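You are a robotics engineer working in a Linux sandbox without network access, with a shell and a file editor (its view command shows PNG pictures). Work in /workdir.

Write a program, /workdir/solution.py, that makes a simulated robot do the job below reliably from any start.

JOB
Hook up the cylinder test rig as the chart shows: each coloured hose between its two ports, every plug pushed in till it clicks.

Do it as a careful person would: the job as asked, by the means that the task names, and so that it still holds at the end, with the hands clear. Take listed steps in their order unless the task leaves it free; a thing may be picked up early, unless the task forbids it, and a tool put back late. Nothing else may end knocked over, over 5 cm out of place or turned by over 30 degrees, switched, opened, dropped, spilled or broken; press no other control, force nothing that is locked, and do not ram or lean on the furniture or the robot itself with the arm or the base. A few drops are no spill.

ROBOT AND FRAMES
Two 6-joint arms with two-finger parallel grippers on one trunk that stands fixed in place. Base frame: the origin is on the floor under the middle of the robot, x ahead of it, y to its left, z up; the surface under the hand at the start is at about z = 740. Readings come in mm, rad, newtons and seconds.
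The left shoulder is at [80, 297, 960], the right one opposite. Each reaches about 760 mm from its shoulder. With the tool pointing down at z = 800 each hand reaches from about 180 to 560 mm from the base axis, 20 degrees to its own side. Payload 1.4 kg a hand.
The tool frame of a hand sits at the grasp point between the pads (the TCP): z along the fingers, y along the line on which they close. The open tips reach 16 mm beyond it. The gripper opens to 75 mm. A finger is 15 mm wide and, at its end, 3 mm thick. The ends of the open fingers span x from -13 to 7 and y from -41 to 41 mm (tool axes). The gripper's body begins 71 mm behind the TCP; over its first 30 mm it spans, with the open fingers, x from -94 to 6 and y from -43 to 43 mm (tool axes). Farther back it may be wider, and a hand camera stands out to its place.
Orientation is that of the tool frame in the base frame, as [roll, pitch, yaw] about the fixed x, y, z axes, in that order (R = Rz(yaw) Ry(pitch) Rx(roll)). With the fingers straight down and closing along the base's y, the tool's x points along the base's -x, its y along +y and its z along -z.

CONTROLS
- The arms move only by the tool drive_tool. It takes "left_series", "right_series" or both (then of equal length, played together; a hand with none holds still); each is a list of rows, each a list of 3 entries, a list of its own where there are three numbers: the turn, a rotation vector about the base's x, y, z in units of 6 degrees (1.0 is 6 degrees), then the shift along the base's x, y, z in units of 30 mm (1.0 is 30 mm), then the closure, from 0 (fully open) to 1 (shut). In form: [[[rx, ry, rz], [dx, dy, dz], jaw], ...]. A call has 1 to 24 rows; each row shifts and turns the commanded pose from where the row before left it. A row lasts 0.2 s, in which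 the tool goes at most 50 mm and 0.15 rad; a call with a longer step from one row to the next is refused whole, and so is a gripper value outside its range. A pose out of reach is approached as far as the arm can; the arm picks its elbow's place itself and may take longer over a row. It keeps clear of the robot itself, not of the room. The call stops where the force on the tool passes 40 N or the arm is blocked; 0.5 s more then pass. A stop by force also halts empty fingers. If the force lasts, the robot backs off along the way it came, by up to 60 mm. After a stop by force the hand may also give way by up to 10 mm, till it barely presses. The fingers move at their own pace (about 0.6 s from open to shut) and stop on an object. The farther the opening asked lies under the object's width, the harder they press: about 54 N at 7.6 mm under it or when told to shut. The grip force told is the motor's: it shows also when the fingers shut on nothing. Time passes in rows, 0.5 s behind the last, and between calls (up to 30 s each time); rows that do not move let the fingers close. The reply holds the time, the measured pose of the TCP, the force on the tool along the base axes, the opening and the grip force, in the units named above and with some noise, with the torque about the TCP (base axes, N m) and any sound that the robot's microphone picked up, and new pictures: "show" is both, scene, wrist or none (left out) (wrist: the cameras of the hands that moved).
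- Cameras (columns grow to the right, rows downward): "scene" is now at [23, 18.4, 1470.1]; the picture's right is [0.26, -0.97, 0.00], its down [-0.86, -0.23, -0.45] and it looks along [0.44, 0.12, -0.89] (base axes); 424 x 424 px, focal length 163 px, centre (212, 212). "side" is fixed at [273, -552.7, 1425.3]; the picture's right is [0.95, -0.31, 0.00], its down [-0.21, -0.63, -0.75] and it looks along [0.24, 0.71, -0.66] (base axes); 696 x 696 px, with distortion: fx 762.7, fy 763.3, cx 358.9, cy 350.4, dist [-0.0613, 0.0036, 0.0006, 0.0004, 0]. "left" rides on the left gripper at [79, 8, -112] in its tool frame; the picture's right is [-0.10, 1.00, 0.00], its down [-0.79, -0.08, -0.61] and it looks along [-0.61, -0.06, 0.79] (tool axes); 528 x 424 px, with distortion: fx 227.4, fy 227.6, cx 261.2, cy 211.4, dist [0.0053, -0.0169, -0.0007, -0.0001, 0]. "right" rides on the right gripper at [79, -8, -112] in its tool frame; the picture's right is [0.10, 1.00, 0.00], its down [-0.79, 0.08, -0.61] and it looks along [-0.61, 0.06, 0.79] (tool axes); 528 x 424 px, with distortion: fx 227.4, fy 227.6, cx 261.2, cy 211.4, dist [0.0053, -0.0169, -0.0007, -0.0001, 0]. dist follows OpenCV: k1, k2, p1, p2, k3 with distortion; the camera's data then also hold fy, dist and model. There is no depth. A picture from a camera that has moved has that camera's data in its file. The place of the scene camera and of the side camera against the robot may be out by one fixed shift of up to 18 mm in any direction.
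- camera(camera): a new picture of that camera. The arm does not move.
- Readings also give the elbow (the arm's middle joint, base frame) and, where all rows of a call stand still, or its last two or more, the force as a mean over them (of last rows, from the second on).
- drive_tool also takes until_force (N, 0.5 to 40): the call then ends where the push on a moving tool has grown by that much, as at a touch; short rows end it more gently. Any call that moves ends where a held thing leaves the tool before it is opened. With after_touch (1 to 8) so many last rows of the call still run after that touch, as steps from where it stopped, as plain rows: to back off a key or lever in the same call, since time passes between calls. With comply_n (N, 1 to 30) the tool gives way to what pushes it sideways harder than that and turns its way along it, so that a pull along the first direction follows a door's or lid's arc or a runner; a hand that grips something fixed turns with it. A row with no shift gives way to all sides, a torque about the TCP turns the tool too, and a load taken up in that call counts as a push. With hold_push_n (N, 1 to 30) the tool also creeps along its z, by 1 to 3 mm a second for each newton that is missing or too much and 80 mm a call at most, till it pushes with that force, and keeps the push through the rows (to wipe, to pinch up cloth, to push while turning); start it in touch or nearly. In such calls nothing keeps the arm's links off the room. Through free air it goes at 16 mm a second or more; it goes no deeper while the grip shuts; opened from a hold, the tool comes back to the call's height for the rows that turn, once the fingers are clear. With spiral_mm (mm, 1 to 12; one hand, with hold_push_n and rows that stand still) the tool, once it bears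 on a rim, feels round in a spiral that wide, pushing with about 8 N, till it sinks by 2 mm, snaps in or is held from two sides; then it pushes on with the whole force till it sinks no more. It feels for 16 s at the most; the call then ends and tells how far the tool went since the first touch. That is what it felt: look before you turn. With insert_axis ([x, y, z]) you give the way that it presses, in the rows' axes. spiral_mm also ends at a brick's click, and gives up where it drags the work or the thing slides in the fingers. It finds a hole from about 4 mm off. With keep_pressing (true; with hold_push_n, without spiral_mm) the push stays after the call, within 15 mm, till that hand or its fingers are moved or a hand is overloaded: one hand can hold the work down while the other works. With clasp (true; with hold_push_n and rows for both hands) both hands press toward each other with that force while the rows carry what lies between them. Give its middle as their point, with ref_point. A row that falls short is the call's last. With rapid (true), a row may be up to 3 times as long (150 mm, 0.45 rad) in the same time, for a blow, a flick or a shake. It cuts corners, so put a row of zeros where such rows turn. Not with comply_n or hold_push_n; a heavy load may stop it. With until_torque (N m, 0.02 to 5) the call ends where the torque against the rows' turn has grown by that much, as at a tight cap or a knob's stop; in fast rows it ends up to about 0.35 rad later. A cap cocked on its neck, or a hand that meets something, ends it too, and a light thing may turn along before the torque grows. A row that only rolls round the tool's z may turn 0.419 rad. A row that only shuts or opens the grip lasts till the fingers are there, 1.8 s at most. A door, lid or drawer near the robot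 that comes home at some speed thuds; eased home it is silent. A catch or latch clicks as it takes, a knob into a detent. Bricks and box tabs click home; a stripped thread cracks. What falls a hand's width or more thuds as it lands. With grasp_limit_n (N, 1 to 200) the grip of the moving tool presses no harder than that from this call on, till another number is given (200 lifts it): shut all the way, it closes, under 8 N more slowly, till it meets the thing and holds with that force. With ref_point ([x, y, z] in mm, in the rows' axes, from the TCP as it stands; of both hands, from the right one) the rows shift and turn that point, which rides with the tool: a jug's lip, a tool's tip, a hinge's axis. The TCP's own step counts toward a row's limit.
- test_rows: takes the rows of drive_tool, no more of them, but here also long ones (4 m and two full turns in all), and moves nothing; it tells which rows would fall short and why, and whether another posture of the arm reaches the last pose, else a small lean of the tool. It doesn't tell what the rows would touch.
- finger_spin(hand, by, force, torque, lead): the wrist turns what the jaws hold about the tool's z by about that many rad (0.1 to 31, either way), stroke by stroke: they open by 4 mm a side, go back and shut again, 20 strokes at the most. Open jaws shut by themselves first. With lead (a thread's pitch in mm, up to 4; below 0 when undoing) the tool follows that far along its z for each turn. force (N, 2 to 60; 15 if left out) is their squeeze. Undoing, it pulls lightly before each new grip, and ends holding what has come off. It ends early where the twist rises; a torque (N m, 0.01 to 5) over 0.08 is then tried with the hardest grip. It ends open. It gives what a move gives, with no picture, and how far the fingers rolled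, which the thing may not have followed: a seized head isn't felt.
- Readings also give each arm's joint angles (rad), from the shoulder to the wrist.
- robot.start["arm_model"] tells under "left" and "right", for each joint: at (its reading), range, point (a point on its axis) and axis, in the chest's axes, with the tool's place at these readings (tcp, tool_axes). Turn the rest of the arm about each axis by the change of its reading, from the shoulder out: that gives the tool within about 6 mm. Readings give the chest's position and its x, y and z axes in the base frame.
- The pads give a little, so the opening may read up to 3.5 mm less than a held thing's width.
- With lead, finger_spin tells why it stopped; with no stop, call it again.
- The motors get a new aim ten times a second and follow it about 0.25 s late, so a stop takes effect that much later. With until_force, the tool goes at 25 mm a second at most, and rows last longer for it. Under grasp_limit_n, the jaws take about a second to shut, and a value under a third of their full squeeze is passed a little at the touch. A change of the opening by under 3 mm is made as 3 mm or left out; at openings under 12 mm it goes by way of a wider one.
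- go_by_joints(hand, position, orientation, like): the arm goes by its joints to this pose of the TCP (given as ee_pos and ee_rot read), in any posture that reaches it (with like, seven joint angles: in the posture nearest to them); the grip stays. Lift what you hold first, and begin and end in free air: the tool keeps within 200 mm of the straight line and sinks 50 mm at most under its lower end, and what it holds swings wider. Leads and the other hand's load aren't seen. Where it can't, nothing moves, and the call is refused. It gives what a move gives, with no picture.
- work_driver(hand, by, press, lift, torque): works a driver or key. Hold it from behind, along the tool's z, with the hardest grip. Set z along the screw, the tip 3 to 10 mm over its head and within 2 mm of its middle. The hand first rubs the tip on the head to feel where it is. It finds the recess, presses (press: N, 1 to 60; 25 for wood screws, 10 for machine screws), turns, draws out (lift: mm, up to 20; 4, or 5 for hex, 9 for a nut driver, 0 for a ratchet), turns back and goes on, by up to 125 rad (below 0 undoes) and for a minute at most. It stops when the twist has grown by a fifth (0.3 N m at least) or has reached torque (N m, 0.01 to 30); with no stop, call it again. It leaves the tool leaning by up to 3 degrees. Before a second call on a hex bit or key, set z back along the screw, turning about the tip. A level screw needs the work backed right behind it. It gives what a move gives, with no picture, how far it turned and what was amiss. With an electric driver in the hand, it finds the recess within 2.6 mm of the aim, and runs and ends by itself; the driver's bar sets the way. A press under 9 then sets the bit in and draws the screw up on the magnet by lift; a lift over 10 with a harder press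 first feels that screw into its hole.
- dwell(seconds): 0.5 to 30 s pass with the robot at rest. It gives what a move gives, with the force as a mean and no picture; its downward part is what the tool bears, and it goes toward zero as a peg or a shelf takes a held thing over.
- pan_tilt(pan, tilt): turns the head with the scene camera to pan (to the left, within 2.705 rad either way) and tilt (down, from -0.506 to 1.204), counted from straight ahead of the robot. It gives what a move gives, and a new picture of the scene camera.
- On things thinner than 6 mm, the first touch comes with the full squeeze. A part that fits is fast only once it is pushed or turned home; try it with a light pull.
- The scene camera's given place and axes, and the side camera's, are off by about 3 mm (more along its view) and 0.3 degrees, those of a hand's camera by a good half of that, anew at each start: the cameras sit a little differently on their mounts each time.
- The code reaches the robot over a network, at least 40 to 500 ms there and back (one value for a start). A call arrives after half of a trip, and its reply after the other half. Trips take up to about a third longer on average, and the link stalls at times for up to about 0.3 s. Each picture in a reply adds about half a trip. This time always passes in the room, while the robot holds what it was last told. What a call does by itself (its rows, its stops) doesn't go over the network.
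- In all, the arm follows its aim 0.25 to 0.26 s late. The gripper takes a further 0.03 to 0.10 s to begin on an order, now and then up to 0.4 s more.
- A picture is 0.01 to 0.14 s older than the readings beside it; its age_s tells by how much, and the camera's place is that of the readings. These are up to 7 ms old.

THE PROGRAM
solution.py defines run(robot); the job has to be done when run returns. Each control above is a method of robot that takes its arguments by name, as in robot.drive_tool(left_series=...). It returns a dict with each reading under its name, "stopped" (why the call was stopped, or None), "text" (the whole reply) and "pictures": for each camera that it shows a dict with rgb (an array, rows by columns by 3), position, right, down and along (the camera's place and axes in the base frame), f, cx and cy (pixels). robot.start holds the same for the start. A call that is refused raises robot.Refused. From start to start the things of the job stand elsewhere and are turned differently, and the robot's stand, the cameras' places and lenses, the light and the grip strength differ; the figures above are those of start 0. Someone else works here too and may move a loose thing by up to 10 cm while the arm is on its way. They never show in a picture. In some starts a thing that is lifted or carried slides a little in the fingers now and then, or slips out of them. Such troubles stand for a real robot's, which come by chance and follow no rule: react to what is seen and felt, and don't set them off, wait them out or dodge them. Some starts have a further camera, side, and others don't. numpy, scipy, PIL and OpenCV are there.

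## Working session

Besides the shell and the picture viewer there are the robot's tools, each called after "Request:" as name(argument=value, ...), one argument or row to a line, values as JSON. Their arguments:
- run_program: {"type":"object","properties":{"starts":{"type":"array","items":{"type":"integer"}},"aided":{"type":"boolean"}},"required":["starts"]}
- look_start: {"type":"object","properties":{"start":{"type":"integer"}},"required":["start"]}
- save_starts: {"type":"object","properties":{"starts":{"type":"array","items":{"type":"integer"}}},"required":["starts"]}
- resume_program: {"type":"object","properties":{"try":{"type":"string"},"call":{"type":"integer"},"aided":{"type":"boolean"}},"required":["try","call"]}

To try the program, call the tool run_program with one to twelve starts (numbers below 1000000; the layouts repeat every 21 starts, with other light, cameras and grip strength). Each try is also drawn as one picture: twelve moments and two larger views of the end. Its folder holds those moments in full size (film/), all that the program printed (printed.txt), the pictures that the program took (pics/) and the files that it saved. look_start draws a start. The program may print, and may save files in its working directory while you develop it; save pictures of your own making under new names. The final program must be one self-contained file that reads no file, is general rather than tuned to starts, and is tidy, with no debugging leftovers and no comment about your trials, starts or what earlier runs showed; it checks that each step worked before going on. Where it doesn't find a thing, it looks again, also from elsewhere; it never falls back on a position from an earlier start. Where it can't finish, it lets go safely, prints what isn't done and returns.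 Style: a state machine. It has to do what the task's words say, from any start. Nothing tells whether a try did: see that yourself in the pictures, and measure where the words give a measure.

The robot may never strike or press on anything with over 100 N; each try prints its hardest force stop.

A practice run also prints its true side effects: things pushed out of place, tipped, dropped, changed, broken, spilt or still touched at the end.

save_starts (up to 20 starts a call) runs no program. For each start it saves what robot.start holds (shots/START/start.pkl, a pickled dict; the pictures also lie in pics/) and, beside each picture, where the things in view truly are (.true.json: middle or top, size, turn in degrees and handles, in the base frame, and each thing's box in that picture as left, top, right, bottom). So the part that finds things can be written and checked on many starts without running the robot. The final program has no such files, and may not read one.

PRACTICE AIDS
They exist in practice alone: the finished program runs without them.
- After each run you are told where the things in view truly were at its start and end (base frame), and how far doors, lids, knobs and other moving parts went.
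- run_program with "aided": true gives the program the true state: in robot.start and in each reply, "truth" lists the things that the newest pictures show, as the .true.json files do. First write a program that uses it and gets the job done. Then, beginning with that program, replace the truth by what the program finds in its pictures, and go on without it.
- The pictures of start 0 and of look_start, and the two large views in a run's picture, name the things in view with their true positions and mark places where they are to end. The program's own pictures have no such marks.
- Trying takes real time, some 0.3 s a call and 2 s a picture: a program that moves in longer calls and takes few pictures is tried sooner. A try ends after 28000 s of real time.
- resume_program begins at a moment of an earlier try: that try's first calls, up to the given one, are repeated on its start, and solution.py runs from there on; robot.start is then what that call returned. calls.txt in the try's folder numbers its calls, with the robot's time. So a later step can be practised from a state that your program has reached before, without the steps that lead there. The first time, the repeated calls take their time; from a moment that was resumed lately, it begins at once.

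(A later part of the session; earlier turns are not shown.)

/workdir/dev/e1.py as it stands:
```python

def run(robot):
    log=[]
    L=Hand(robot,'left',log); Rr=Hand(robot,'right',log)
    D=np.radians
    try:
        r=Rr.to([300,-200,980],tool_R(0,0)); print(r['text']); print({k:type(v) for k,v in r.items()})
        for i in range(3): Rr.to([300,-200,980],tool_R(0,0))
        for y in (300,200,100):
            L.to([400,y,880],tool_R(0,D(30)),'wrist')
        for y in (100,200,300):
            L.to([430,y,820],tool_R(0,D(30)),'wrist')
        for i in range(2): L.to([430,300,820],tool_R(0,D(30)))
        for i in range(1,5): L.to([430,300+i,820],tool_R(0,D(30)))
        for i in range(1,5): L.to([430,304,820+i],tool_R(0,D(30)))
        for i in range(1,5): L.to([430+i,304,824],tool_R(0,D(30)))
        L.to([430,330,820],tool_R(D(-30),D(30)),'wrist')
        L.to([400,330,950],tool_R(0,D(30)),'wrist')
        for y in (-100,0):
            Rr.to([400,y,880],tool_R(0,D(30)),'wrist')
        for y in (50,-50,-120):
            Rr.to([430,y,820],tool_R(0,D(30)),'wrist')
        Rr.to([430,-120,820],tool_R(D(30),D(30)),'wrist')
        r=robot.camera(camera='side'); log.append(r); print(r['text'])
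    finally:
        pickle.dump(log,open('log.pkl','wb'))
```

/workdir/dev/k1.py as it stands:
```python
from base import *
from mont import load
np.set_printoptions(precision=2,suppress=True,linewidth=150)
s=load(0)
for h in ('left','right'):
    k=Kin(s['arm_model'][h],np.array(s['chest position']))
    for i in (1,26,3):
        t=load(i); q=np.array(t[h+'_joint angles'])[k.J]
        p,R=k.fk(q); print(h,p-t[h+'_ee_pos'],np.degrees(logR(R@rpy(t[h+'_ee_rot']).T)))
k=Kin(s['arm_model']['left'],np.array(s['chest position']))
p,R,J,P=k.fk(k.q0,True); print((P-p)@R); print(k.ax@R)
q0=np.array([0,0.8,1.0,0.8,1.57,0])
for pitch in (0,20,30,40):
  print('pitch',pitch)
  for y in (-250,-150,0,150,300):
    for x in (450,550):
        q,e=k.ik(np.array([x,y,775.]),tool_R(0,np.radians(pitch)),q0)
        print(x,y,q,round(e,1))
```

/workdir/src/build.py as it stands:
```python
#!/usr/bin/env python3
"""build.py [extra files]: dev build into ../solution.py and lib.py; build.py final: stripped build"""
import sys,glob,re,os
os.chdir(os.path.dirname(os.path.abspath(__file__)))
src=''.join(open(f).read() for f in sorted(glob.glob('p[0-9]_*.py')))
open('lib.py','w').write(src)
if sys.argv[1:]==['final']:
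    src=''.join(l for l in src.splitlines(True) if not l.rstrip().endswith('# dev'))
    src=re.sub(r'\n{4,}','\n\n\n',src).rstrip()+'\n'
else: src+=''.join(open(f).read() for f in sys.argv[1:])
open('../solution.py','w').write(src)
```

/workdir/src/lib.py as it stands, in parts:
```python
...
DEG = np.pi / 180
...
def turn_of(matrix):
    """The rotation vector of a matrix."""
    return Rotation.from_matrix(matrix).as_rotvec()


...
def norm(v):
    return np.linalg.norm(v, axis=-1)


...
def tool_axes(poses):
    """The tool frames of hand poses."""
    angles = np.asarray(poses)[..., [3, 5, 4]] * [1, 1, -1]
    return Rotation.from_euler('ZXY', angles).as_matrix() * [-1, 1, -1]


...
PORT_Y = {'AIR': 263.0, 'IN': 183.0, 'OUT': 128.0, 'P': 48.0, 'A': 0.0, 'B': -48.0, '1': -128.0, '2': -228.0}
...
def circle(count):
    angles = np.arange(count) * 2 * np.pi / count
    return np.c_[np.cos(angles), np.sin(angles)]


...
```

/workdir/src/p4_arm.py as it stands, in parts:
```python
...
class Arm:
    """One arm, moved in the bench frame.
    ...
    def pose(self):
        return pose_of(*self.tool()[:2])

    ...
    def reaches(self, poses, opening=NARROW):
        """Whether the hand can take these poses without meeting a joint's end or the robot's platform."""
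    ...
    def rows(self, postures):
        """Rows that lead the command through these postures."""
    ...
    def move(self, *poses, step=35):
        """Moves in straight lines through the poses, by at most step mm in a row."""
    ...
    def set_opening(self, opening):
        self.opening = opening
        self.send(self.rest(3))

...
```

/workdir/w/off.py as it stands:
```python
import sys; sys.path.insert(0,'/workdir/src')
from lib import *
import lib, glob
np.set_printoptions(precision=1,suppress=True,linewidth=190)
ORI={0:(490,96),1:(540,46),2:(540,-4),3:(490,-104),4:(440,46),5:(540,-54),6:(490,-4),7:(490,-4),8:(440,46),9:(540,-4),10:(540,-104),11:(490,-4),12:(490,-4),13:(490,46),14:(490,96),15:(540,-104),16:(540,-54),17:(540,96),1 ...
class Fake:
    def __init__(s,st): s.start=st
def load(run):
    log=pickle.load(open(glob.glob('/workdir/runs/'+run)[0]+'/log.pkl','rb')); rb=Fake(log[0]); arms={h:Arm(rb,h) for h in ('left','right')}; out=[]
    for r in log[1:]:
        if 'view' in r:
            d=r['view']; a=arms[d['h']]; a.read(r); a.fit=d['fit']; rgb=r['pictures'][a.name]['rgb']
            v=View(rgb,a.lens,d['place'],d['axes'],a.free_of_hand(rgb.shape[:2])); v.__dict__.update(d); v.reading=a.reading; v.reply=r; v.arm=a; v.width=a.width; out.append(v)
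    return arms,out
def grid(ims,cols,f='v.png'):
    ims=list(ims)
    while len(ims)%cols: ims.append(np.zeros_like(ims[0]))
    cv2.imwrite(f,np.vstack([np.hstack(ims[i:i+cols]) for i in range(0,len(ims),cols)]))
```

```bash
cd /workdir; cat runs/017_start7/out.txt | cut -c1-220 | head -220; ls runs/017_start7 runs/017_start7/pics runs/017_start7/film; cat w/s1.py w/k1.py dev/tr.py src/e1.py
```

```text
STATE calibrate call 0
right move [-190. -520.  200.  -10.   25.    0.] err [-3.4  1.6 -0.6 -0.9 -0.6  0.1] F [-1.2  2.1  0.2] w 24.2
left move [-150.   60.  165.    0.   42.    0.] err [-4.2  1.  -0.9 -1.  -1.3  0.5] F [0.  0.9 2. ] w 23.7
  view #0 left ports 8 edges 382 innov [-4.1  1.9  0.3] [ 0.5 -1.  -0.1]
left move [-120.  -30.  110.   25.   25.    0.] err [ 1.3 -0.2  1.9 -0.4  0.6 -0.2] F [-1.8  1.7 -0.2] w 23.7
  view #1 left ports 5 edges 285 innov [ 1.7 -2.1 -0.4] [0.2 0.4 0.2]
left move [-110.  150.   80.   50.   30.    0.] err [-4.1 -1.1 -1.1 -0.8 -0.6  1. ] F [ 2.1 -1.5 -0.5] w 23.7
  view #2 left ports 3 edges 154 innov [ 1.2 -1.1  1. ] [-0.3 -0.3  0.4]
left move [-90.  60.  80.   0.  33. -15.] err [-2.2  2.3 -0.5  0.8 -0.5  0.3] F [-2.   1.1  1.2] w 23.7
  view #3 left ports 8 edges 299 innov [-0.9  1.7  0.8] [ 0.1 -0.1 -0.1]
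left move [-130.  120.   80.  -85.   25.    0.] err [ 2.2 -0.2 -0.7  0.7 -0.   0.1] F [ 1.2 -0.5 -1.7] w 23.7
  view #4 left ports 3 edges 158 innov [ 1.  -0.1  1.3] [0.  0.2 0.3]
left move [-192.6  523.1  200.    10.    25.     0. ] err [ 0.9 -2.1 -0.3 -0.9  0.  -0.1] F [-0.6 -2.3 -1. ] w 23.7
right move [-150.  -60.  165.    0.   42.    0.] err [-2.1  0.7 -1.7  0.9 -0.8 -0.2] F [-2.1 -2.  -0.5] w 24.2
  view #5 right ports 4 edges 291 innov [ 19.7 -11.4  -5.2] [-2.4  3.5  2. ]
right move [-120.   30.  110.  -25.   25.    0.] err [ 2.  -0.7  0.9  0.5  0.8  0.2] F [-1.7 -2.7  0.3] w 24.2
  view #6 right ports 4 edges 252 innov [-6.4  0.8  0.8] [-0.7 -0.8 -0.9]
right move [-110. -150.   80.  -50.   30.    0.] err [-4.2 -0.4 -2.3  0.5 -0.6 -1. ] F [ 0.2  1.3 -1.2] w 24.2
  view #7 right ports 2 edges 109 innov [-9.7  0.8  1.6] [-0.   0.2 -0.7]
right move [-90. -60.  80.   0.  33.  15.] err [-1.2 -0.8 -0.2 -0.8  0.1 -0.3] F [0.3 0.6 0.6] w 24.2
  view #8 right ports 8 edges 288 innov [-6.9 -0.2  1.7] [-0.6 -1.1 -0.4]
right move [-130. -120.   80.   85.   25.    0.] err [ 1.   0.5 -1.3 -0.7 -0.2 -0.4] F [ 1.9  1.8 -0.7] w 24.2
  view #9 right ports 2 edges 155 innov [-0.7 -0.2  1.6] [-0.3  0.2  0.1]
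STATE survey call 22
right move [-205. -150.  190.    0.    5.    0.] err [ 0.9  1.8 -1.8  0.9 -0.   0.3] F [ 1.1  0.7 -1.4] w 24.2
  view #10 right ports 1 edges 244 innov [ 0.1 -0.   1.1] [ 0.2 -0.   0.1]
left move [-205.  150.  190.    0.    5.    0.] err [ 0.6 -0.4 -1.1 -0.8  0.2 -0.5] F [-2.6  1.1 -0.8] w 23.7
  view #11 left ports 1 edges 250 innov [ 1.1 -0.1  0.7] [-0.2 -0.2  0.1]
   plug green [-255.9 -135.9    7.6  -99.4    1.1] score 1.25 quality 0.71
   plug green [-206.5  166.9    7.6   79.3   -1.3] score 1.25 quality 0.80
   green 0 (354, array([-255.9, -135.9,    7.6,  -99.4,    1.1]), array([-206.5,  166.9,    7.6,   79.3,   -1.3]))
   plug blue [-187.1 -273.7    7.2  -99.7    0.4] score 1.25 quality 0.70
   plug blue [-115.2  157.8    7.5   78.1   -0.4] score 1.25 quality 0.86
   blue 0 (492, array([-187.1, -273.7,    7.2,  -99.7,    0.4]), array([-115.2,  157.8,    7.5,   78.1,   -0.4]))
   plug yellow [-63.3  84.9   7.4  72.8  -0. ] score 1.05 quality 0.46
   plug yellow [-147.9 -209.     7.3 -106.    -0.3] score 1.21 quality 0.56
   yellow 0 (372, array([-63.3,  84.9,   7.4,  72.8,  -0. ]), array([-147.9, -209. ,    7.3, -106. ,   -0.3]))
   plug red [-18.5 200.2   7.4  91.9  -0. ] score 1.18 quality 0.53
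   plug red [ -18.7 -102.7    7.4  -89.2   -0. ] score 1.24 quality 0.67
   red 0 (363, array([-18.5, 200.2,   7.4,  91.9,  -0. ]), array([ -18.7, -102.7,    7.4,  -89.2,   -0. ]))
STATE choose call 26
CHOOSE green 0 slant 58 dist 348
STATE shift call 26
left move [-192.7  523.4  200.    10.    25.     0. ] err [-3.9 -1.  -0.8  0.8 -0.9 -0.1] F [0.9 0.1 0.2] w 23.7
TAKE right green hose [-234.    11.1   14.5   90.    17.     0. ] 22 cost 0 (np.float64(184.83348557791263), np.float64(63.55559304338682))
right move [-234.    11.1   46.5   90.    17.     0. ] err [-2.4 -0.1  1.2 -0.3 -0.3  0.7] F [ 1.1 -0.1  0.6] w 21.3
  view #12 right ports 3 edges 119 innov [ 1.8  1.2 -0.2] [-0.1  0.1 -0.1]
   found [0.5 0.  0.  0.  0. ] drift [ 1.3  0.7 -0.5]
right move [-234.8   10.3   34.5   90.    17.     0. ] err [-2.   0.2  0.9 -0.4 -0.2  0.6] F [0.8 0.4 1. ] w 21.3
right move [-234.8   10.3   34.5   90.    17.     0. ] err [-0.6  0.6 -0.3 -0.2  0.3  0.1] F [0.9 0.1 1.1] w 21.3
right move [-234.8   10.3   19.5   90.    17.     0. ] err [-0.8 -0.4 -0.3 -0.2  0.3  0.1] F [-0.1 -0.4  1.8] w 21.3
right move [-234.8   10.3   18.3   90.    17.     0. ] err [-0.7 -0.2  0.4 -0.2  0.1  0.1] F [-0.9 -2.8  5.3] w 21.3
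right move [-234.8   10.3   17.1   90.    17.     0. ] err [-0.8 -0.4  1.2 -0.2  0.1  0.1] F [-2.  -2.4  9.2] w 21.3
   grip 4.9 dz 3.5152697373395956 F [-2.5 -3.3  9.7]
right move [-149.4  -27.6  125.4  134.4   17.     0. ] err [ 1.4 -1.6 -0.8 -0.7 -0.4 -0.5] F [-3.3 -1.1 -0.7] w 4.7
right move [-149.4  -27.6   16.5  134.4   17.     0. ] err [-1.7 -3.   4.6 -0.2 -0.3  0.7] F [-2.2 -2.7 12.4] w 4.7
right move [-149.4  -27.6  165.   134.4   25.8    0. ] err [ 2.  -1.6 -4.7 -0.3 -0.9 -0.3] F [ 0.4  0.8 -1.8] w 23.9
STATE survey call 39
right move [-205. -150.  190.    0.    5.    0.] err [ 1.   0.4 -1.8  1.   0.3  0.4] F [0.4 0.2 0. ] w 23.9
  view #13 right ports 1 edges 258 innov [-0.1  0.3  1. ] [ 0.2 -0.   0.1]
left move [-205.  150.  190.    0.    5.    0.] err [ 1.1 -1.8 -0.3 -0.8  0.2 -0.6] F [-2.1  1.3 -0.2] w 23.7
  view #14 left ports 0 edges 251 innov [0.3 0.1 0.8] [-0.1 -0.2  0. ]
   plug green [-140.4 -172.8    7.6  -81.4   -0.7] score 1.25 quality 0.41
   plug green [-241.1  107.1    7.3  123.7   -0.2] score 1.25 quality 0.73
   green 0 (351, array([-140.4, -172.8,    7.6,  -81.4,   -0.7]), array([-241.1,  107.1,    7.3,  123.7,   -0.2]))
   plug blue [-183.6 -272.6    7.2 -103.5    0.4] score 1.25 quality 0.82
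   plug blue [-114.7  158.6    7.5   77.5   -0.5] score 1.25 quality 0.84
   blue 0 (489, array([-183.6, -272.6,    7.2, -103.5,    0.4]), array([-114.7,  158.6,    7.5,   77.5,   -0.5]))
   plug yellow [-63.   85.2   7.4  72.5  -0.1] score 1.06 quality 0.46
   plug yellow [-134.6 -211.6    7.5  -95.7   -0.9] score 1.19 quality 0.59
   yellow 0 (372, array([-63. ,  85.2,   7.4,  72.5,  -0.1]), array([-134.6, -211.6,    7.5,  -95.7,   -0.9]))
   plug red [-18.6 200.7   7.4  92.2  -0.1] score 1.18 quality 0.51
   plug red [ -19.  -102.1    7.4  -87.    -0.1] score 1.24 quality 0.63
   red 0 (363, array([-18.6, 200.7,   7.4,  92.2,  -0.1]), array([ -19. , -102.1,    7.4,  -87. ,   -0.1]))
STATE choose call 44
CHOOSE green 0 slant 47 dist 321
STATE shift call 44
left move [-192.9  523.7  200.    10.    25.     0. ] err [-3.7 -0.2 -0.5  0.9 -0.7  0. ] F [-0.3 -0.2  0.2] w 23.7
TAKE right green hose [-172.3   -6.4   14.5  114.4   17.     0. ] 22 cost 1 (np.float64(96.23264400182966), np.float64(9.082242292055483))
right move [-172.3   -6.4   46.5  114.4   17.     0. ] err [-1.2 -1.   0.7  0.3  0.2  0.1] F [0.2 0.  1.3] w 20.8
  view #15 right ports 0 edges 86 innov [-0.4  0.1 -1.2] [-0.3 -0.3  0. ]
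   found [0.9 0.4 0.  0.  0. ] drift [ 0.1 -0.2 -1.8]
right move [-171.5   -5.7   34.5  114.4   17.     0. ] err [-0.7 -0.2  1.3  0.3  0.2  0. ] F [-0.9 -0.1  1.4] w 20.8
right move [-171.5   -5.7   34.5  114.4   17.     0. ] err [-0.3 -0.7 -0.7  0.2  0.2  0.1] F [-0.9 -1.6  1.3] w 20.8
right move [-171.5   -5.7   19.5  114.4   17.     0. ] err [-0.   0.3 -0.8  0.2  0.1  0. ] F [ 0.3 -0.5  0.6] w 20.8
right move [-171.5   -5.7   18.3  114.4   17.     0. ] err [-0.5  0.6 -0.7  0.3  0.2  0. ] F [-0.2 -0.4  3.9] w 20.8
right move [-171.5   -5.7   17.1  114.4   17.     0. ] err [ 0.1 -0.2  0.2  0.2  0.2  0. ] F [0.4 0.5 6.2] w 20.8
   grip 4.7 dz 2.532965714626217 F [-0.4  0.3  8.2]
right move [-139.1    9.8  125.4  129.7   17.     0. ] err [ 1.6 -1.3 -3.  -0.7 -0.5 -0.6] F [-2.4 -1.7 -0.7] w 4.7
right move [-139.1    9.8   16.5  129.7   17.     0. ] err [-1.7 -4.1  4.6 -0.6 -0.5  0.7] F [-1.8 -1.  13.5] w 4.7
right move [-139.1    9.8  165.   129.7   25.8    0. ] err [ 2.1 -1.1 -5.6 -0.5 -1.  -0.3] F [-0.4  0.2 -1.7] w 23.7
STATE survey call 57
right move [-205. -150.  190.    0.    5.    0.] err [ 1.6  1.6 -2.5  0.9  0.4  0.4] F [3.6 1.6 0.2] w 23.7
  view #16 right ports 1 edges 253 innov [ 0.7 -0.2  0.7] [ 0.2 -0.   0. ]
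left move [-205.  150.  190.    0.    5.    0.] err [ 0.9 -2.4  0.2 -0.7  0.4 -0.7] F [-2.2  2.2 -1.7] w 23.7
  view #17 left ports 0 edges 249 innov [ 0.3 -0.4  0.6] [-0.  -0.2  0.1]
   plug green [-132.7 -170.8    7.7  -77.7   -0.6] score 1.25 quality 0.59
   plug green [-208.5  124.7    7.3  110.1   -0.1] score 1.25 quality 0.75
   green 0 (351, array([-132.7, -170.8,    7.7,  -77.7,   -0.6]), array([-208.5,  124.7,    7.3,  110.1,   -0.1]))
   plug blue [-183.  -272.1    7.2 -102.2    0.4] score 1.25 quality 0.77
   plug blue [-115.6  159.3    7.5   82.5   -0.7] score 1.25 quality 0.88
   blue 0 (492, array([-183. , -272.1,    7.2, -102.2,    0.4]), array([-115.6,  159.3,    7.5,   82.5,   -0.7]))
   plug yellow [-65.4  81.6   7.4  74.1  -0.1] score 1.09 quality 0.53
   plug yellow [-128.  -217.1    7.5  -96.3   -0.9] score 1.20 quality 0.63
   yellow 0 (366, array([-65.4,  81.6,   7.4,  74.1,  -0.1]), array([-128. , -217.1,    7.5,  -96.3,   -0.9]))
   plug red [-19.1 200.6   7.3  89.8  -0. ] score 1.19 quality 0.44
   plug red [ -19.  -102.2    7.4  -87.3   -0.2] score 1.24 quality 0.61
   red 0 (360, array([-19.1, 200.6,   7.3,  89.8,  -0. ]), array([ -19. , -102.2,    7.4,  -87.3,   -0.2]))
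STATE choose call 61
CHOOSE green 0 slant 54 dist 314
STATE plug call 61
left move [-193.   523.9  200.    10.    25.     0. ] err [-3.2 -1.6 -0.6  0.9 -0.8 -0.1] F [-2.5 -1.3 -0.3] w 23.7
TAKE right green plug [-131.2 -158.    18.6  -77.7   33.   -21. ] 21 cost 32 (np.float64(63.359819323738925), np.float64(0.9338074112010437))
right move [-119.9 -155.5   48.5  -77.7   33.   -21. ] err [-0.3 -2.7 -0.1  0.   0.6  0.3] F [ 0.4 -0.9  0.9] w 20.5
  view #18 right ports 1 edges 66 innov [ 0.8 -1.5  1.7] [-0.2  0.5 -0. ]
   plug green [-134.1 -178.     8.3  -83.9    0.5] score 1.17 quality 0.58
   found [-1.4 -7.2  0.6 -6.2  1.1] drift [ 0.2 -1.1  1.5]
right move [-124.3 -163.5   37.2  -83.9   33.   -21. ] err [-1.1 -2.6 -0.6  0.6  0.6 -0.2] F [0.7 0.3 0.2] w 20.5
right move [-124.3 -163.5   37.2  -83.9   33.   -21. ] err [-0.  -0.4 -1.2  0.3  0.1  0.3] F [-1.8 -1.8  0.7] w 20.5
right move [-129.6 -164.1   23.2  -83.9   33.   -21. ] err [ 0.3 -0.8  1.4  0.2  0.3  0.1] F [0.2 0.5 3.2] w 20.5
right move [-129.6 -164.1   23.2  -83.9   33.   -21. ] err [ 0.2 -0.8  1.   0.1  0.3  0.1] F [-0.8 -1.8  5.5] w 20.5
right move [-130.1 -164.1   22.1  -83.9   33.   -21. ] err [ 0.6 -0.2  1.7  0.   0.5  0.2] F [2.8 0.4 5.5] w 20.5
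right move [-130.5 -164.2   21.   -83.9   33.   -21. ] err [ 0.9 -0.2  2.5  0.1  0.5  0.3] F [1.7 1.  6.8] w 20.5
right move [-130.9 -164.2   19.9  -83.9   33.   -21. ] err [ 1.4 -0.1  3.4  0.   0.6  0.2] F [ 1.9 -0.2  7.7] w 20.5
right move [-131.3 -164.3   18.8  -83.9   33.   -21. ] err [ 1.7 -1.3  4.2 -0.   0.9  0.4] F [ 0.4 -0.4 11.4] w 20.5
right move [-131.8 -164.3   17.6  -83.9   33.   -21. ] err [ 2.3 -1.4  5.2 -0.   0.9  0.3] F [ 1.3  0.4 10.8] w 20.5
right move [-132.2 -164.4   16.5  -83.9   33.   -21. ] err [ 2.4 -1.2  6.  -0.   0.9  0.4] F [ 3.6  3.2 14.5] w 20.5
right move [-132.6 -164.4   15.4  -83.9   33.   -21. ] err [ 2.7 -1.2  6.5 -0.1  1.1  0.4] F [ 3.2  3.2 15.7] w 20.5
right move [-133.1 -164.5   14.3  -83.9   33.   -21. ] err [ 3.1 -1.2  7.4 -0.   1.3  0.3] F [ 1.6  1.3 16.4] w 20.5
right move [-133.5 -164.5   13.2  -83.9   33.   -21. ] err [ 2.6 -2.   8.2 -0.1  1.4  0.2] F [ 3.3  3.6 18.1] w 20.3
   grip 13.5 dz 1.67822023449666 F [ 4.3  3.  16.6]
   in hand [  9.4   0.  -13.6]
right move [ -59.6 -128.    65.6    0.    33.     0. ] err [-0.   1.4 -4.9 -1.2 -0.1 -0.1] F [ 2.4  2.2 -1.2] w 13.5
right move [ -54.6 -128.    53.6    0.    33.     0. ] err [-0.9  1.5 -3.4 -1.3  0.2  0.2] F [-2.2 -0.8  0.8] w 13.5
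right move [ -54.6 -128.    53.6    0.    33.     0. ] err [ 1.4  0.9 -1.8 -0.4  0.2  0.3] F [-0.3  0.5 -2.5] w 13.5
right move [ -54.6 -128.    53.6    0.    33.     0. ] err [ 2.1  1.6  0.5 -0.3  0.5  0.5] F [ 2.8  1.2 -1.7] w 13.5
  view #19 right ports 4 edges 159 innov [-2.   0.3 -1.6] [-0.1 -0.4  0. ]
   held [ -51.4 -125.9   39.5   -0.2    0.4] moved [-6.9  0.4 -0.1  0.1 -0.3] quality 0.39 drift [-1.1  0.3 -0.7]
right move [ -43.6 -128.7   54.3    0.    33.     0. ] err [ 1.9  1.5  2.6 -0.4  0.8  0.6] F [-2.2 -1.5  0.5] w 13.5
right move [ -43.6 -128.7   54.3    0.    33.     0. ] err [1.3 1.  1.5 0.1 0.5 0.6] F [-0.8 -0.1  1.1] w 13.5
right move [ -43.6 -128.7   54.3    0.    33.     0. ] err [-0.7  1.3  0.2  0.3  0.3  0.4] F [ 0.4 -0.3  0.4] w 13.5
right move [ -40.6 -128.7   54.3    0.    33.     0. ] err [-2.2  0.2 -0.6  0.2  0.2  0.2] F [-2.  -1.6  0.9] w 13.5
right move [ -40.6 -128.7   54.3    0.    33.     0. ] err [ 0.6  0.4 -0.3  0.1  0.2  0.2] F [-3.1 -0.9  1.1] w 13.5
right move [ -40.6 -128.7   54.3    0.    33.     0. ] err [ 0.3  0.5  0.4  0.2 -0.1  0. ] F [-1.6 -1.2  0.9] w 13.5
   aim 1 (0, 0) tip [-2.8  0.6  0.3]
   press 3 tip [ 0.8 -0.2  0.9] [-0.1 33.2  0.1] F [-3.  -0.8 -0.5] w 13.5 []
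   press 6 tip [ 3.6 -0.7  1.1] [-0.1 33.   0.1] F [-6.9 -0.   1.1] w 13.5 []
   press 9 tip [ 7.9 -0.8  1.4] [-0.3 33.1  0.1] F [-8.4 -0.6 -1.4] w 13.5 []
   press 12 tip [10.3 -1.4  1.8] [-0.5 32.6  0. ] F [-14.    0.1   1.7] w 13.5 []
   press 15 tip [11.5 -2.   1.6] [-0.4 32.8 -0.1] F [-16.7  -0.1   3.6] w 13.5 []
   press 18 tip [12.7 -2.4  2.3] [-0.4 32.6 -0.1] F [-19.1  -0.3   2.7] w 13.5 []
   press 21 tip [17.4 -2.1  2.5] [-0.7 33.2  0. ] F [-16.2   0.3   0.4] w 13.5 ['heard: snap']
   press 8 tip [15.  -1.6  0.6] [-0.1 31.9 -0.2] F [-13.8  -0.3   4.6] w 13.5 []
   press 0 tip [12.5 -0.1 -0.2] [ 0.3 31.9 -0. ] F [-2.8  0.9  5.5] w 13.5 []
  view #20 right ports 4 edges 159 innov [-1.   0.6  0.5] [0.1 0.1 0.1]
   press -5 tip [ 9.9  3.2 -0.5] [ 0.8 32.4  0.5] F [4.2 1.  1.5] w 13.5 []
   press 0 tip [11.3  2.2 -0.1] [ 0.6 32.8  0.3] F [0.5 0.4 1.3] w 13.5 []
right move [-100.  -128.7  165.     0.    31.5    0. ] err [ 1.1  0.7 -1.4  1.  -0.6 -0.1] F [ 1.9  1.4 -0.8] w 24.4
STATE survey call 104
right move [-205. -150.  190.    0.    5.    0.] err [ 1.6 -1.9 -2.5  0.8  0.  -1. ] F [ 1.6  0.3 -1.5] w 24.4
  view #21 right ports 0 edges 234 innov [0.8 0.  0.5] [-0.  -0.1  0.2]
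left move [-205.  150.  190.    0.    5.    0.] err [ 0.8 -0.8  0.1 -0.6  0.4 -0.6] F [-1.8  1.2 -1.4] w 23.7
  view #22 left ports 0 edges 238 innov [ 0.2 -0.5  0.7] [-0.1 -0.1  0.1]
   plug green [-273.    19.4    7.4  130.6    0.3] score 1.25 quality 0.66
   green 1 (345, array([ -11.7, -125.9,    7.5,   -7.7,    0. ]), array([-273. ,   19.4,    7.4,  130.6,    0.3]))
   plug blue [-182.8 -272.     7.2 -101.9    0.4] score 1.25 quality 0.75
   plug blue [-115.7  159.5    7.6   82.5   -0.9] score 1.25 quality 0.82
   blue 0 (492, array([-182.8, -272. ,    7.2, -101.9,    0.4]), array([-115.7,  159.5,    7.6,   82.5,   -0.9]))
   plug yellow [-67.   82.3   7.4  76.4  -0. ] score 1.08 quality 0.50
   plug yellow [-124.7 -217.5    7.5  -93.8   -0.7] score 1.24 quality 0.55
   yellow 0 (369, array([-67. ,  82.3,   7.4,  76.4,  -0. ]), array([-124.7, -217.5,    7.5,  -93.8,   -0.7]))
   plug red [-18.3 200.5   7.5  90.4  -0. ] score 1.18 quality 0.56
   plug red [ -18.7 -102.4    7.4  -91.3   -0.1] score 1.25 quality 0.67
   red 0 (357, array([-18.3, 200.5,   7.5,  90.4,  -0. ]), array([ -18.7, -102.4,    7.4,  -91.3,   -0.1]))
STATE choose call 108
CHOOSE green 1 slant 30 dist 291
STATE plug call 108
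left move [-193.  524.  200.   10.   25.    0.] err [-3.4 -0.1 -0.3  0.7 -0.7  0.2] F [-1.9 -3.1 -0.8] w 23.7
TAKE right green plug [-264.2    9.1   14.5  130.6   39.     0. ] 28 cost 2 (np.float64(136.8121405727188), np.float64(34.70068478673684))
right move [-264.2    9.1   46.5  130.6   39.     0. ] err [-1.7 -4.7 -0.3 -0.1 -0.9  1.5] F [-0.7 -0.5  1.6] w 28.3
  view #23 right ports 0 edges 0 innov [0. 0. 0.] [0. 0. 0.]
   plug green [-276.6   23.2    7.6  130.6    0.4] score 1.17 quality 0.63
   found [-3.6  3.8  0.2 -0.   0.1] drift [ 0. -0.  0.]
right move [-267.8   12.9   34.5  130.6   39.     0. ] err [-0.3 -4.2 -0.5  0.5 -0.5  0.9] F [-0.2 -0.7  1.5] w 28.3
right move [-267.8   12.9   34.5  130.6   39.     0. ] err [ 0.5 -0.9 -0.4  0.3 -0.3  0.5] F [ 0.7 -0.5  2. ] w 28.3
  SHORT None ["right hand out of reach, approached as far as the arm can: row 1 (row 1: the arm would meet the robot's body; short by 14.0 mm and 0.0 rad)"]
FAILED the right arm was held up
STATE recover call 114
STATE survey call 114
right move [-205. -150.  190.    0.    5.    0.] err [-0.6  1.5 -1.6  0.5  0.7  0.3] F [-2.1 -1.6 -1.1] w 24.4
  view #24 right ports 0 edges 248 innov [ 0.6 -0.9  0.4] [ 0.1 -0.1  0.1]
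left move [-205.  150.  190.    0.    5.    0.] err [ 0.  -0.8  0.1 -0.8  0.4 -0.5] F [-1.1  1.5  0.1] w 23.7
  view #25 left ports 0 edges 246 innov [0.3 0.  0.6] [-0.  -0.1  0.1]
   plug green [-273.    19.2    7.4  130.9    0.2] score 1.25 quality 0.64
   green 1 (345, array([ -15.9, -124.9,    7.5,   -5.8,    0. ]), array([-273. ,   19.2,    7.4,  130.9,    0.2]))
   plug blue [-182.7 -272.5    7.2 -102.5    0.4] score 1.25 quality 0.79
   plug blue [-115.6  159.8    7.5   81.5   -0.8] score 1.25 quality 0.86
   blue 0 (483, array([-182.7, -272.5,    7.2, -102.5,    0.4]), array([-115.6,  159.8,    7.5,   81.5,   -0.8]))
   plug yellow [-67.6  81.3   7.4  78.6  -0. ] score 1.07 quality 0.49
   plug yellow [-124.9 -218.2    7.5  -93.    -0.7] score 1.23 quality 0.55
   yellow 0 (363, array([-67.6,  81.3,   7.4,  78.6,  -0. ]), array([-124.9, -218.2,    7.5,  -93. ,   -0.7]))
   plug red [-19.2 200.    7.4  88.9  -0.1] score 1.19 quality 0.47
   plug red [ -18.8 -102.3    7.4  -89.1   -0.1] score 1.24 quality 0.65
   red 0 (363, array([-19.2, 200. ,   7.4,  88.9,  -0.1]), array([ -18.8, -102.3,    7.4,  -89.1,   -0.1]))
STATE choose call 118
CHOOSE green 1 slant 30 dist 291
STATE plug call 118
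left move [-193.1  524.1  200.    10.    25.     0. ] err [-4.1 -0.5 -1.1  0.5 -0.7 -0.1] F [-0.5 -1.6 -0.3] w 23.7
TAKE right green plug [-264.1    8.9   14.5  130.9   39.     0. ] 28 cost 2 (np.float64(136.41103823069184), np.float64(34.471002326161745))
right move [-264.1    8.9   46.5  130.9   39.     0. ] err [-1.1 -1.2 -0.8 -0.7 -0.1  0.9] F [-0.5  0.1  0.8] w 28.3
  view #26 right ports 0 edges 0 innov [0. 0. 0.] [0. 0. 0.]
   plug green [-276.7   23.4    7.6  130.7    0.6] score 1.17 quality 0.66
   found [-3.8  4.2  0.2 -0.1  0.3] drift [-0.  0. -0.]
right move [-267.9   13.1   34.5  130.7   39.     0. ] err [-0.4  0.  -0.6  0.2  0.1  0.2] F [0.3 0.4 1.4] w 28.3
  SHORT None ["right hand out of reach, approached as far as the arm can: row 1 (row 1: the arm would meet the robot's body; short by 15.0 mm and 0.0 rad)"]
FAILED the right arm was held up
STATE recover call 123
STATE survey call 123
right move [-205. -150.  190.    0.    5.    0.] err [-0.7  1.4 -0.9  0.4  0.7  0.3] F [-2.  -1.  -0.7] w 24.4
  view #27 right ports 0 edges 243 innov [ 0.6 -0.9  0.1] [ 0.1 -0.1  0.2]
runs/017_start7:
calls.txt
film
film.png
log.pkl
out.txt
pics
printed.txt
solution.py

runs/017_start7/film:
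00_0s.png
01_20s.png
02_39s.png
03_61s.png
04_81s.png
05_98s.png
06_117s.png
07_141s.png
08_169s.png
09_201s.png
10_240s.png
11_266s.png

runs/017_start7/pics:
000_left.json
000_left.png
000_right.json
000_right.png
000_scene.json
000_scene.png
000_side.json
000_side.png
003_left.json
003_left.png
006_left.json
006_left.png
009_left.json
009_left.png
011_left.json
011_left.png
014_left.json
014_left.png
018_right.json
018_right.png
021_right.json
021_right.png
023_right.json
023_right.png
026_right.json
026_right.png
028_right.json
028_right.png
031_right.json
031_right.png
034_left.json
034_left.png
038_right.json
038_right.png
048_side.json
048_side.png
056_right.json
056_right.png
059_left.json
059_left.png
063_right.json
063_right.png
073_side.json
073_side.png
080_right.json
080_right.png
082_left.json
082_left.png
086_right.json
086_right.png
106_side.json
106_side.png
110_right.json
110_right.png
129_right.json
129_right.png
135_right.json
135_right.png
138_left.json
138_left.png
142_right.json
142_right.png
147_right.json
147_right.png
150_left.json
150_left.png
153_right.json
153_right.png
158_right.json
158_right.png
160_left.json
160_left.png
164_right.json
164_right.png
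168_side.json
168_side.png
from off import *
import time
BGR={'red':(0,0,255),'yellow':(0,255,255),'green':(0,255,0),'blue':(255,128,0)}
def draw(V,lines=None,k=1.5):
    maps=top_view(V); im=0; tot=1e-9
    for v in V:
        w=v.shows(TABLE)*(300/norm(TABLE-v.place))**12; im=im+w[...,None]*sample(v.rgb,v.pixels(TABLE)); tot=tot+w
    im=(im/tot[...,None])[...,::-1]*0.8
    im=cv2.resize(np.clip(im,0,255).astype(np.uint8),None,fx=k,fy=k); L={}
    px=lambda p:(((p[...,:2]-TABLE[0,0,:2])/CELL+.5)*k)[...,::-1].astype(np.int32)
    for c in maps:
        l=trace(maps[c]); L[c]=l
        if l is not None:
            cv2.polylines(im,[px(l)],False,(255,255,255),1)
            for e in (l,l[::-1]):
                p=plug_at_end(e); cv2.circle(im,tuple(map(int,px(p[:3]))),9,BGR[c],1); cv2.line(im,tuple(map(int,px(p[:3]))),tuple(map(int,px(p[:3]+30*heading(p[3])))),BGR[c],1)
    return im[::-1,::-1].copy(),L
if __name__=='__main__':
    ims=[]
    for n in (2,3,4,5,7,8,9,10,16):
        arms,V=load('016_start%d'%n); V=[v for v in V if v.tcp[2]>175]; t=time.time(); im,L=draw(V); ims.append(im)
        print(n,len(V),'%.1fs'%(time.time()-t),' '.join('%s%d %s'%(c[0],len(l)*3,' '.join(str((plug_at_end(e)[:2]+2*heading(plug_at_end(e)[3])[:2]+ORI[n]).round().astype(int)) for e in (l,l[::-1]))) for c,l in L.items() if l is not None))
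    grid(ims,3)
from off import *
arms,V=load('016_start2')
for a in arms.values():
    print(a.name,a.chain.limits/DEG,a.chain.length)
for o in sorted(set(ORI.values())):
    s=''
    for h in chart():
        a=arms['left' if h.side>0 else 'right']; a.fit[:]=0; a.fit[6:9]=*o,740
        r=ready_line(h); y=yaw_of(r[0]-r[1]); ob=Obstacles([])
        s+=' | '+h.colour[0]
        for p in h.ports:
            P=port_pose(a,33*DEG,p); s+=' %s'%('X' if P is None else '%d'%round(P[5]/DEG))
        for dy in (-15,0,15):
            g=ob.best(plug_grasps(a,np.r_[r[0,:2],7.5,y+dy*DEG*h.side,0],h.ports[0]),lambda g:[]); s+=' a:'+('X' if g is None else '%d/%d'%(round(g.pitch/DEG),round(g.roll/DEG)))
        for al in (35,43,52):
            al=(al+(13 if h.colour=='blue' else 0))*DEG; f=h.root()+h.length*(1-al**2/10)*heading(np.pi+h.side*al)
            g=ob.best(plug_grasps(a,np.r_[f[:2],7.5,np.pi+h.side*1.5*al,0],h.ports[1]),lambda g:[]); s+=' b:'+('X' if g is None else '%d/%d'%(round(g.pitch/DEG),round(g.roll/DEG)))
    print(o,s)
for h in chart(): print(ready_line(h).ravel())
for p in PORT_Y:
    print(p,[np.round(Obstacles([]).room(port_pose(arms['left' if PORT_Y[p]>20 else 'right'],pi*DEG,p)[None],15)[0],1) for pi in (25,30,33,39)])
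import json,glob
names=set()
for i in range(40):
    seen={}
    for f in glob.glob(f'shots/{i}/pics/*.true.json'):
        for t in json.load(open(f))['things']:
            names.add(t['name'])
            if 'hose plug' in t['name']:
                seen[(t['name'][0],tuple(int(v) for v in t['centre']))]=(t['yaw'])
    print(i,' '.join(f"{k[0]}{k[1][0]},{k[1][1]},{k[1][2]-740}/{int(v)}" for k,v in sorted(seen.items())))
print(names)

def run(robot):
    arms=[Arm(robot,'left'),Arm(robot,'right')]
    def park(a):
        a.move(pose(280-a.fit[6],480*a.side-a.fit[7],210,0,15))
    try:
        park(arms[1])
        for a in arms:
            k=a.side
            for P in (pose(-150,60*k,150,0,42),pose(-120,0,140,0,42)):
                a.move(P)
                try: a.look(); break
                except Failed: say('no lock')
            a.goal=a.pose()
            for P in (pose(-120,-50*k,120,20*k,25),pose(-120,180*k,100,-30*k,35),pose(-190,220*k,190,0,-5),pose(-190,60*k,190,0,-5),pose(-150,100*k,110,-60*k,30),pose(-120,60*k,70,-90*k,30),
                      pose(-150,100*k,70,-115*k,30,-15*k),pose(-100,60*k,90,0,30,-20*k),pose(-120,0,70,55*k,30),pose(-90,130*k,60,30*k,30),pose(-80,50*k,60,0,30)):
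                try: a.move(P); a.look()
                except Failed: pass
            P=a.goal.copy(); P[2]=200; a.move(P); park(a); say(a.fit[:6]/DEG,a.fit[6:9],a.fit[9]/DEG,a.fit[10:13])
    finally:
        pickle.dump([robot.start]+LOG,open('log.pkl','wb'))
```

View /workdir/start0/pics/000_side.png

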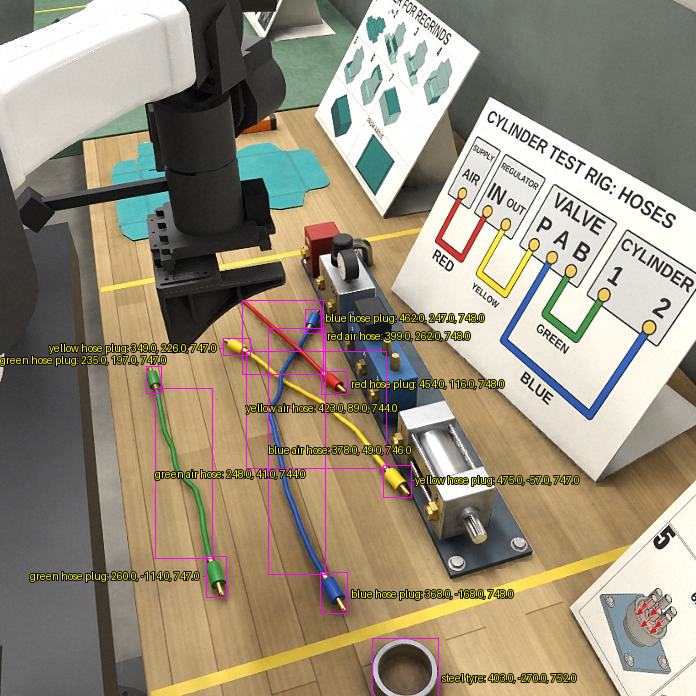

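```bash
cd /workdir/w; cat > lay.py <<'E'
from off import *
import json
BGR={'r':(0,0,255),'y':(0,200,230),'g':(0,180,0),'b':(255,100,0)}
def layout(i):
    seen={}
    for f in glob.glob(f'/workdir/shots/{i}/pics/*.true.json')+glob.glob(f'/workdir/shots/{i+21}/pics/*.true.json'):
        for t in json.load(open(f))['things']:
            if 'hose plug' in t['name']:
                c=np.array(t['centre'])-[*ORI[i],740]; l=seen.setdefault(t['name'][0],[])
                if all(norm(c-o)>30 for o in l): l.append(c)
    return seen
if __name__=='__main__':
    ims=[]
    for i in range(21):
        im=np.full((190,370,3),255,np.uint8); px=lambda p:(int(185-p[1]/2),int(15-p[0]/2))
        cv2.line(im,px((-6,300)),px((-6,-282)),(0,0,0),2); cv2.line(im,px((-325,400)),px((-325,-400)),(150,150,150),1)
        cv2.line(im,px((207-ORI[i][0],400)),px((207-ORI[i][0],-400)),(255,0,255),1)
        for n,y in PORT_Y.items(): cv2.circle(im,px((0,y)),3,(0,0,0),-1)
        for c,l in layout(i).items():
            for p in l: cv2.circle(im,px(p),5,BGR[c],-1)
            if len(l)==2: cv2.line(im,px(l[0]),px(l[1]),BGR[c],2)
        cv2.putText(im,'%d %s'%(i,ORI[i]),(3,186),0,.45,(0,0,0)); cv2.rectangle(im,(0,0),(369,189),(0,0,0),1); ims.append(im)
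    grid(ims,4)
E
python3 lay.py
```

```text
(no output)
```

View /workdir/w/v.png

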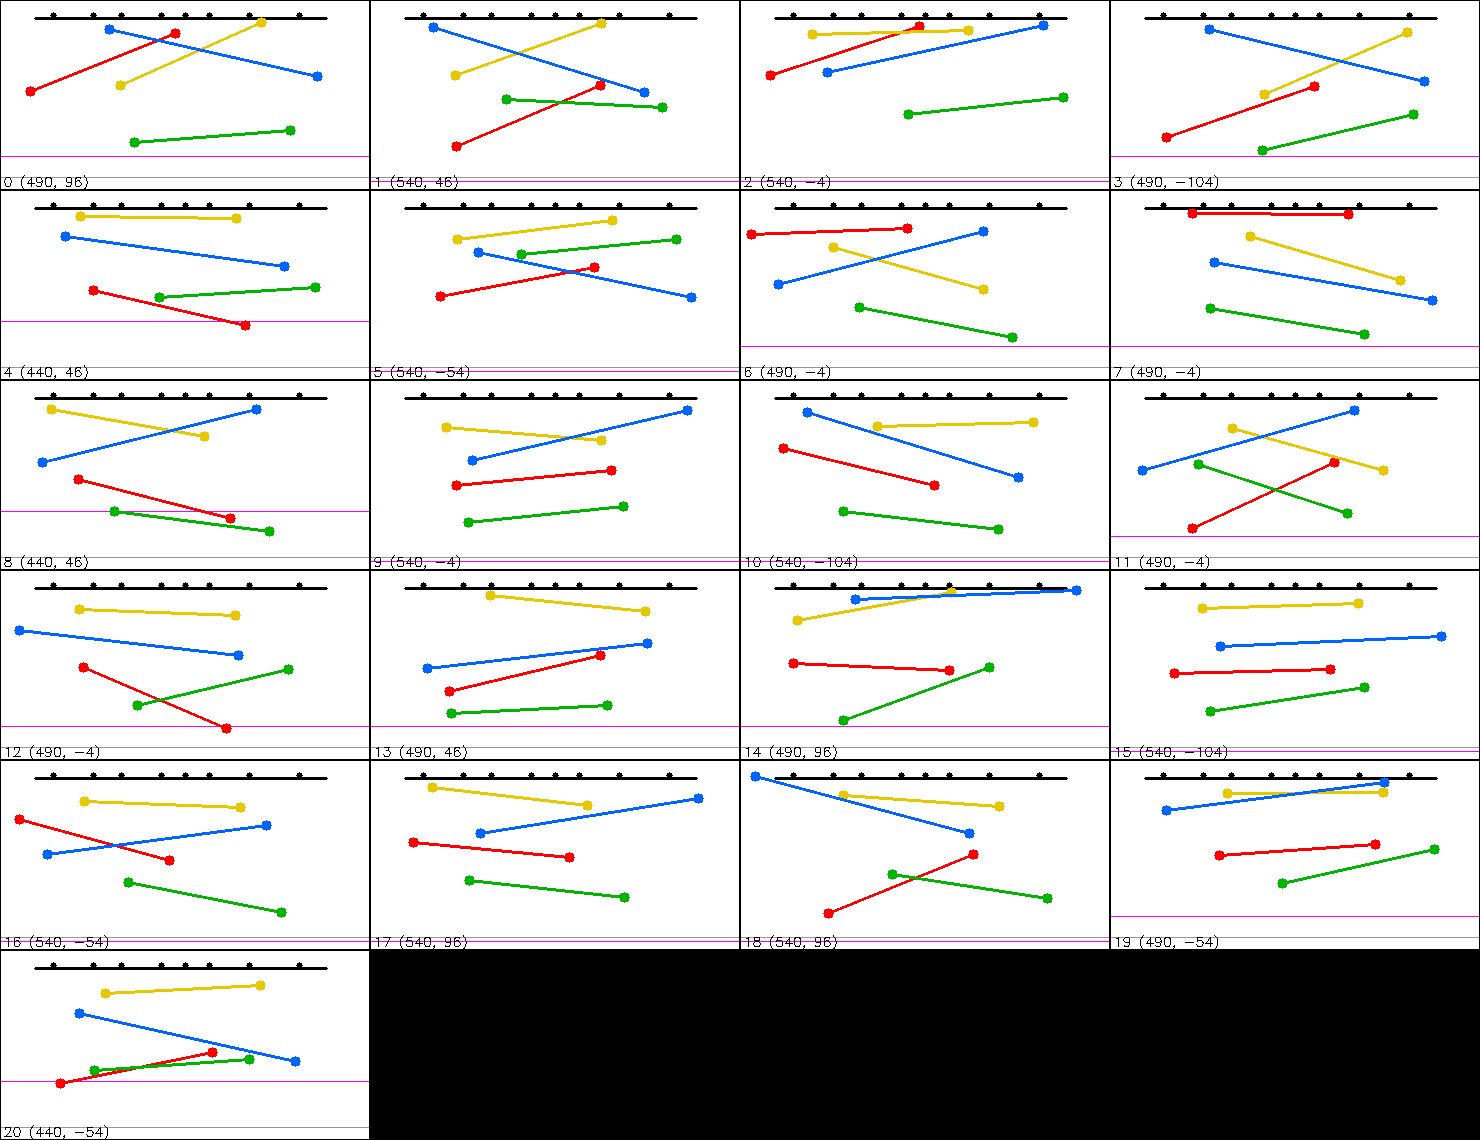

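```bash
cd /workdir; cat dev/e7.py; echo ----; cat dev/e8.py; echo; cat runs/012_start2/printed.txt | head -30 | cut -c1-300;  cat runs/013_start2/printed.txt | head -30 | cut -c1-300; head -c 1500 runs/013_start2/out.txt
```

```text
def run(robot):
    L=Arm(robot,'left'); A=Arm(robot,'right'); O=np.array([540,-4])
    try:
        L.go(PO(-215,330,240,0,0)); calib(A)
        for col,c,yaw,Ln in (('green',(342,27),96,312),('blue',(426,189),100,442)):
            s=grasp(A,col,c-O,yaw); g=A.goal.copy(); T=truth(robot,col); say(T)
            far=min(T,key=lambda t:t[1])[:2]-O; u=far-g[:2]; u/=np.linalg.norm(u); a0=np.arctan2(-u[1],-u[0])
            for al in (0,10,20,25,30,35,40,45,50,60,70,70,80,90):
                P=g.copy(); P[2]=52; P[3]=a0-D(al); P[:2]+=u*Ln*D(al)**2/10
                A.go(P,step=15); say('  ',al,A.r['time_s'],truth(robot,col))
                if A.short: break
            P=A.goal.copy(); P[2]=22; A.go(P); A.jaw=0.5; A.drive(A.still(2)); P[2]=120; A.go(P); say(truth(robot,col))
    finally:
        pickle.dump([robot.start]+LOG,open('log.pkl','wb'))
----

def run(robot):
    L=Arm(robot,'left'); A=Arm(robot,'right'); out=[]
    for a in (L,A): a.x[6:9]=0,0,740; a.goal=a.pose()
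    A.go(PO(300,-480,200,0,20)); L.jaw=0.72; L.go(PO(330,50,130,-45,20))
    def probe(P,d,n):
        rows=[[list(logR(pose_R(P)@L.cR.T)/D(6)),list((P[:3]+[0,0,740]-L.cp)/30),L.jaw]]+[[[0,0,0],list(np.array(d)/30),L.jaw]]*n
        r=robot.test_rows(left_series=rows); out.append((P,d,r['text'])); return r
    r=probe(PO(340,0,19,-90),[-10,0,0],23)
    for z,pitch,roll in ((15,30,0),(15,30,-10),(15,30,-20),(15,30,-30),(15,30,-45),(15,45,-20),(15,10,-20),(48,30,0),(48,40,0),(110,30,0)):
        for yaw in (-135,-120,-105,-90,-75,-60,-30,0):
            probe(PO(340,0,z,yaw,pitch,roll),[-10,0,0],23)
    for x in (390,440,490):
        for pitch in (30,40):
            for roll in (0,-15,-30): probe(PO(x+16,200,48,0,pitch,-roll),[0,-20,0],23)
    pickle.dump(out,open('probe.pkl','wb'))

right go [ 300. -480.  200.    0.   20.    0.] err [-3.4  1.6  3.3 -1.  -0.7 -0.1] F [-2.1  0.8 -0.9] w 75.0 
left go [330.  50. 130. -45.  20.   0.] err [-0.7  2.   0.3  1.1 -0.5  0.3] F [-0.8 -0.2  0.5] w 75.0 
{'stopped': None, 'text': "left hand would fall short: row 13, 14, 15, 16, 17, 18, 19, 20, 21, 22, 23, 24 (row 13: the arm would meet the robot's body; short by 8.0 mm and 0.0 rad; no clear posture reaches the last pose from here)", 'left hand would fall short': "row 13, 14, 15, 16, 17, 18, 19, 20, 21, 22, 23, 24 (row 13: the arm would meet the robot's body; short by 8.0 mm and 0.0 rad; no clear posture reaches the last pose from here)", 'pictures': {}}
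```

```bash
cd /workdir/src; cat > e2.py <<'E'

def run(robot):
    L,R=Arm(robot,'left'),Arm(robot,'right'); out=[]
    for a in (L,R): a.fit[6:9]=0,0,740; a.goal=a.pose()
    R.move(pose(300,-520,200,0,20)); rng=np.random.default_rng(1)
    for opening in (24,14):
        L.opening=opening; L.move(pose(360,100,130,-45,25)); L.set_opening(opening)
        for k in range(260 if opening==24 else 60):
            P=pose(380,rng.uniform(-150,420),rng.choice([13,16,20,30,48,70,100]),rng.uniform(-175,110),rng.uniform(5,55),rng.uniform(-30,30)*(k%3>0))
            if not L.reaches(P+[0,0,0,0,0,0],opening) and not L.reaches(P+[0,0,150,0,0,0],opening): continue
            M=(P+L.goal)/2; c=L.command; rows=[]
            for Q in (M,P):
                p,A=Q[:3]+[0,0,740],tool_axes(Q); rows.append([list(turn_of(A@c[1].T)/(6*DEG)),list((p-c[0])/30),1-opening/75]); c=p,A
            rows.append([[0,0,0],[-260/30,0,0],1-opening/75])
            try: out.append((opening,P,robot.test_rows(left_series=rows)['text']))
            except robot.Refused as e: out.append((opening,P,'REF '+str(e)))
    pickle.dump(out,open('probe.pkl','wb'))
E
./build.py e2.py
```

```text
(no output)
```

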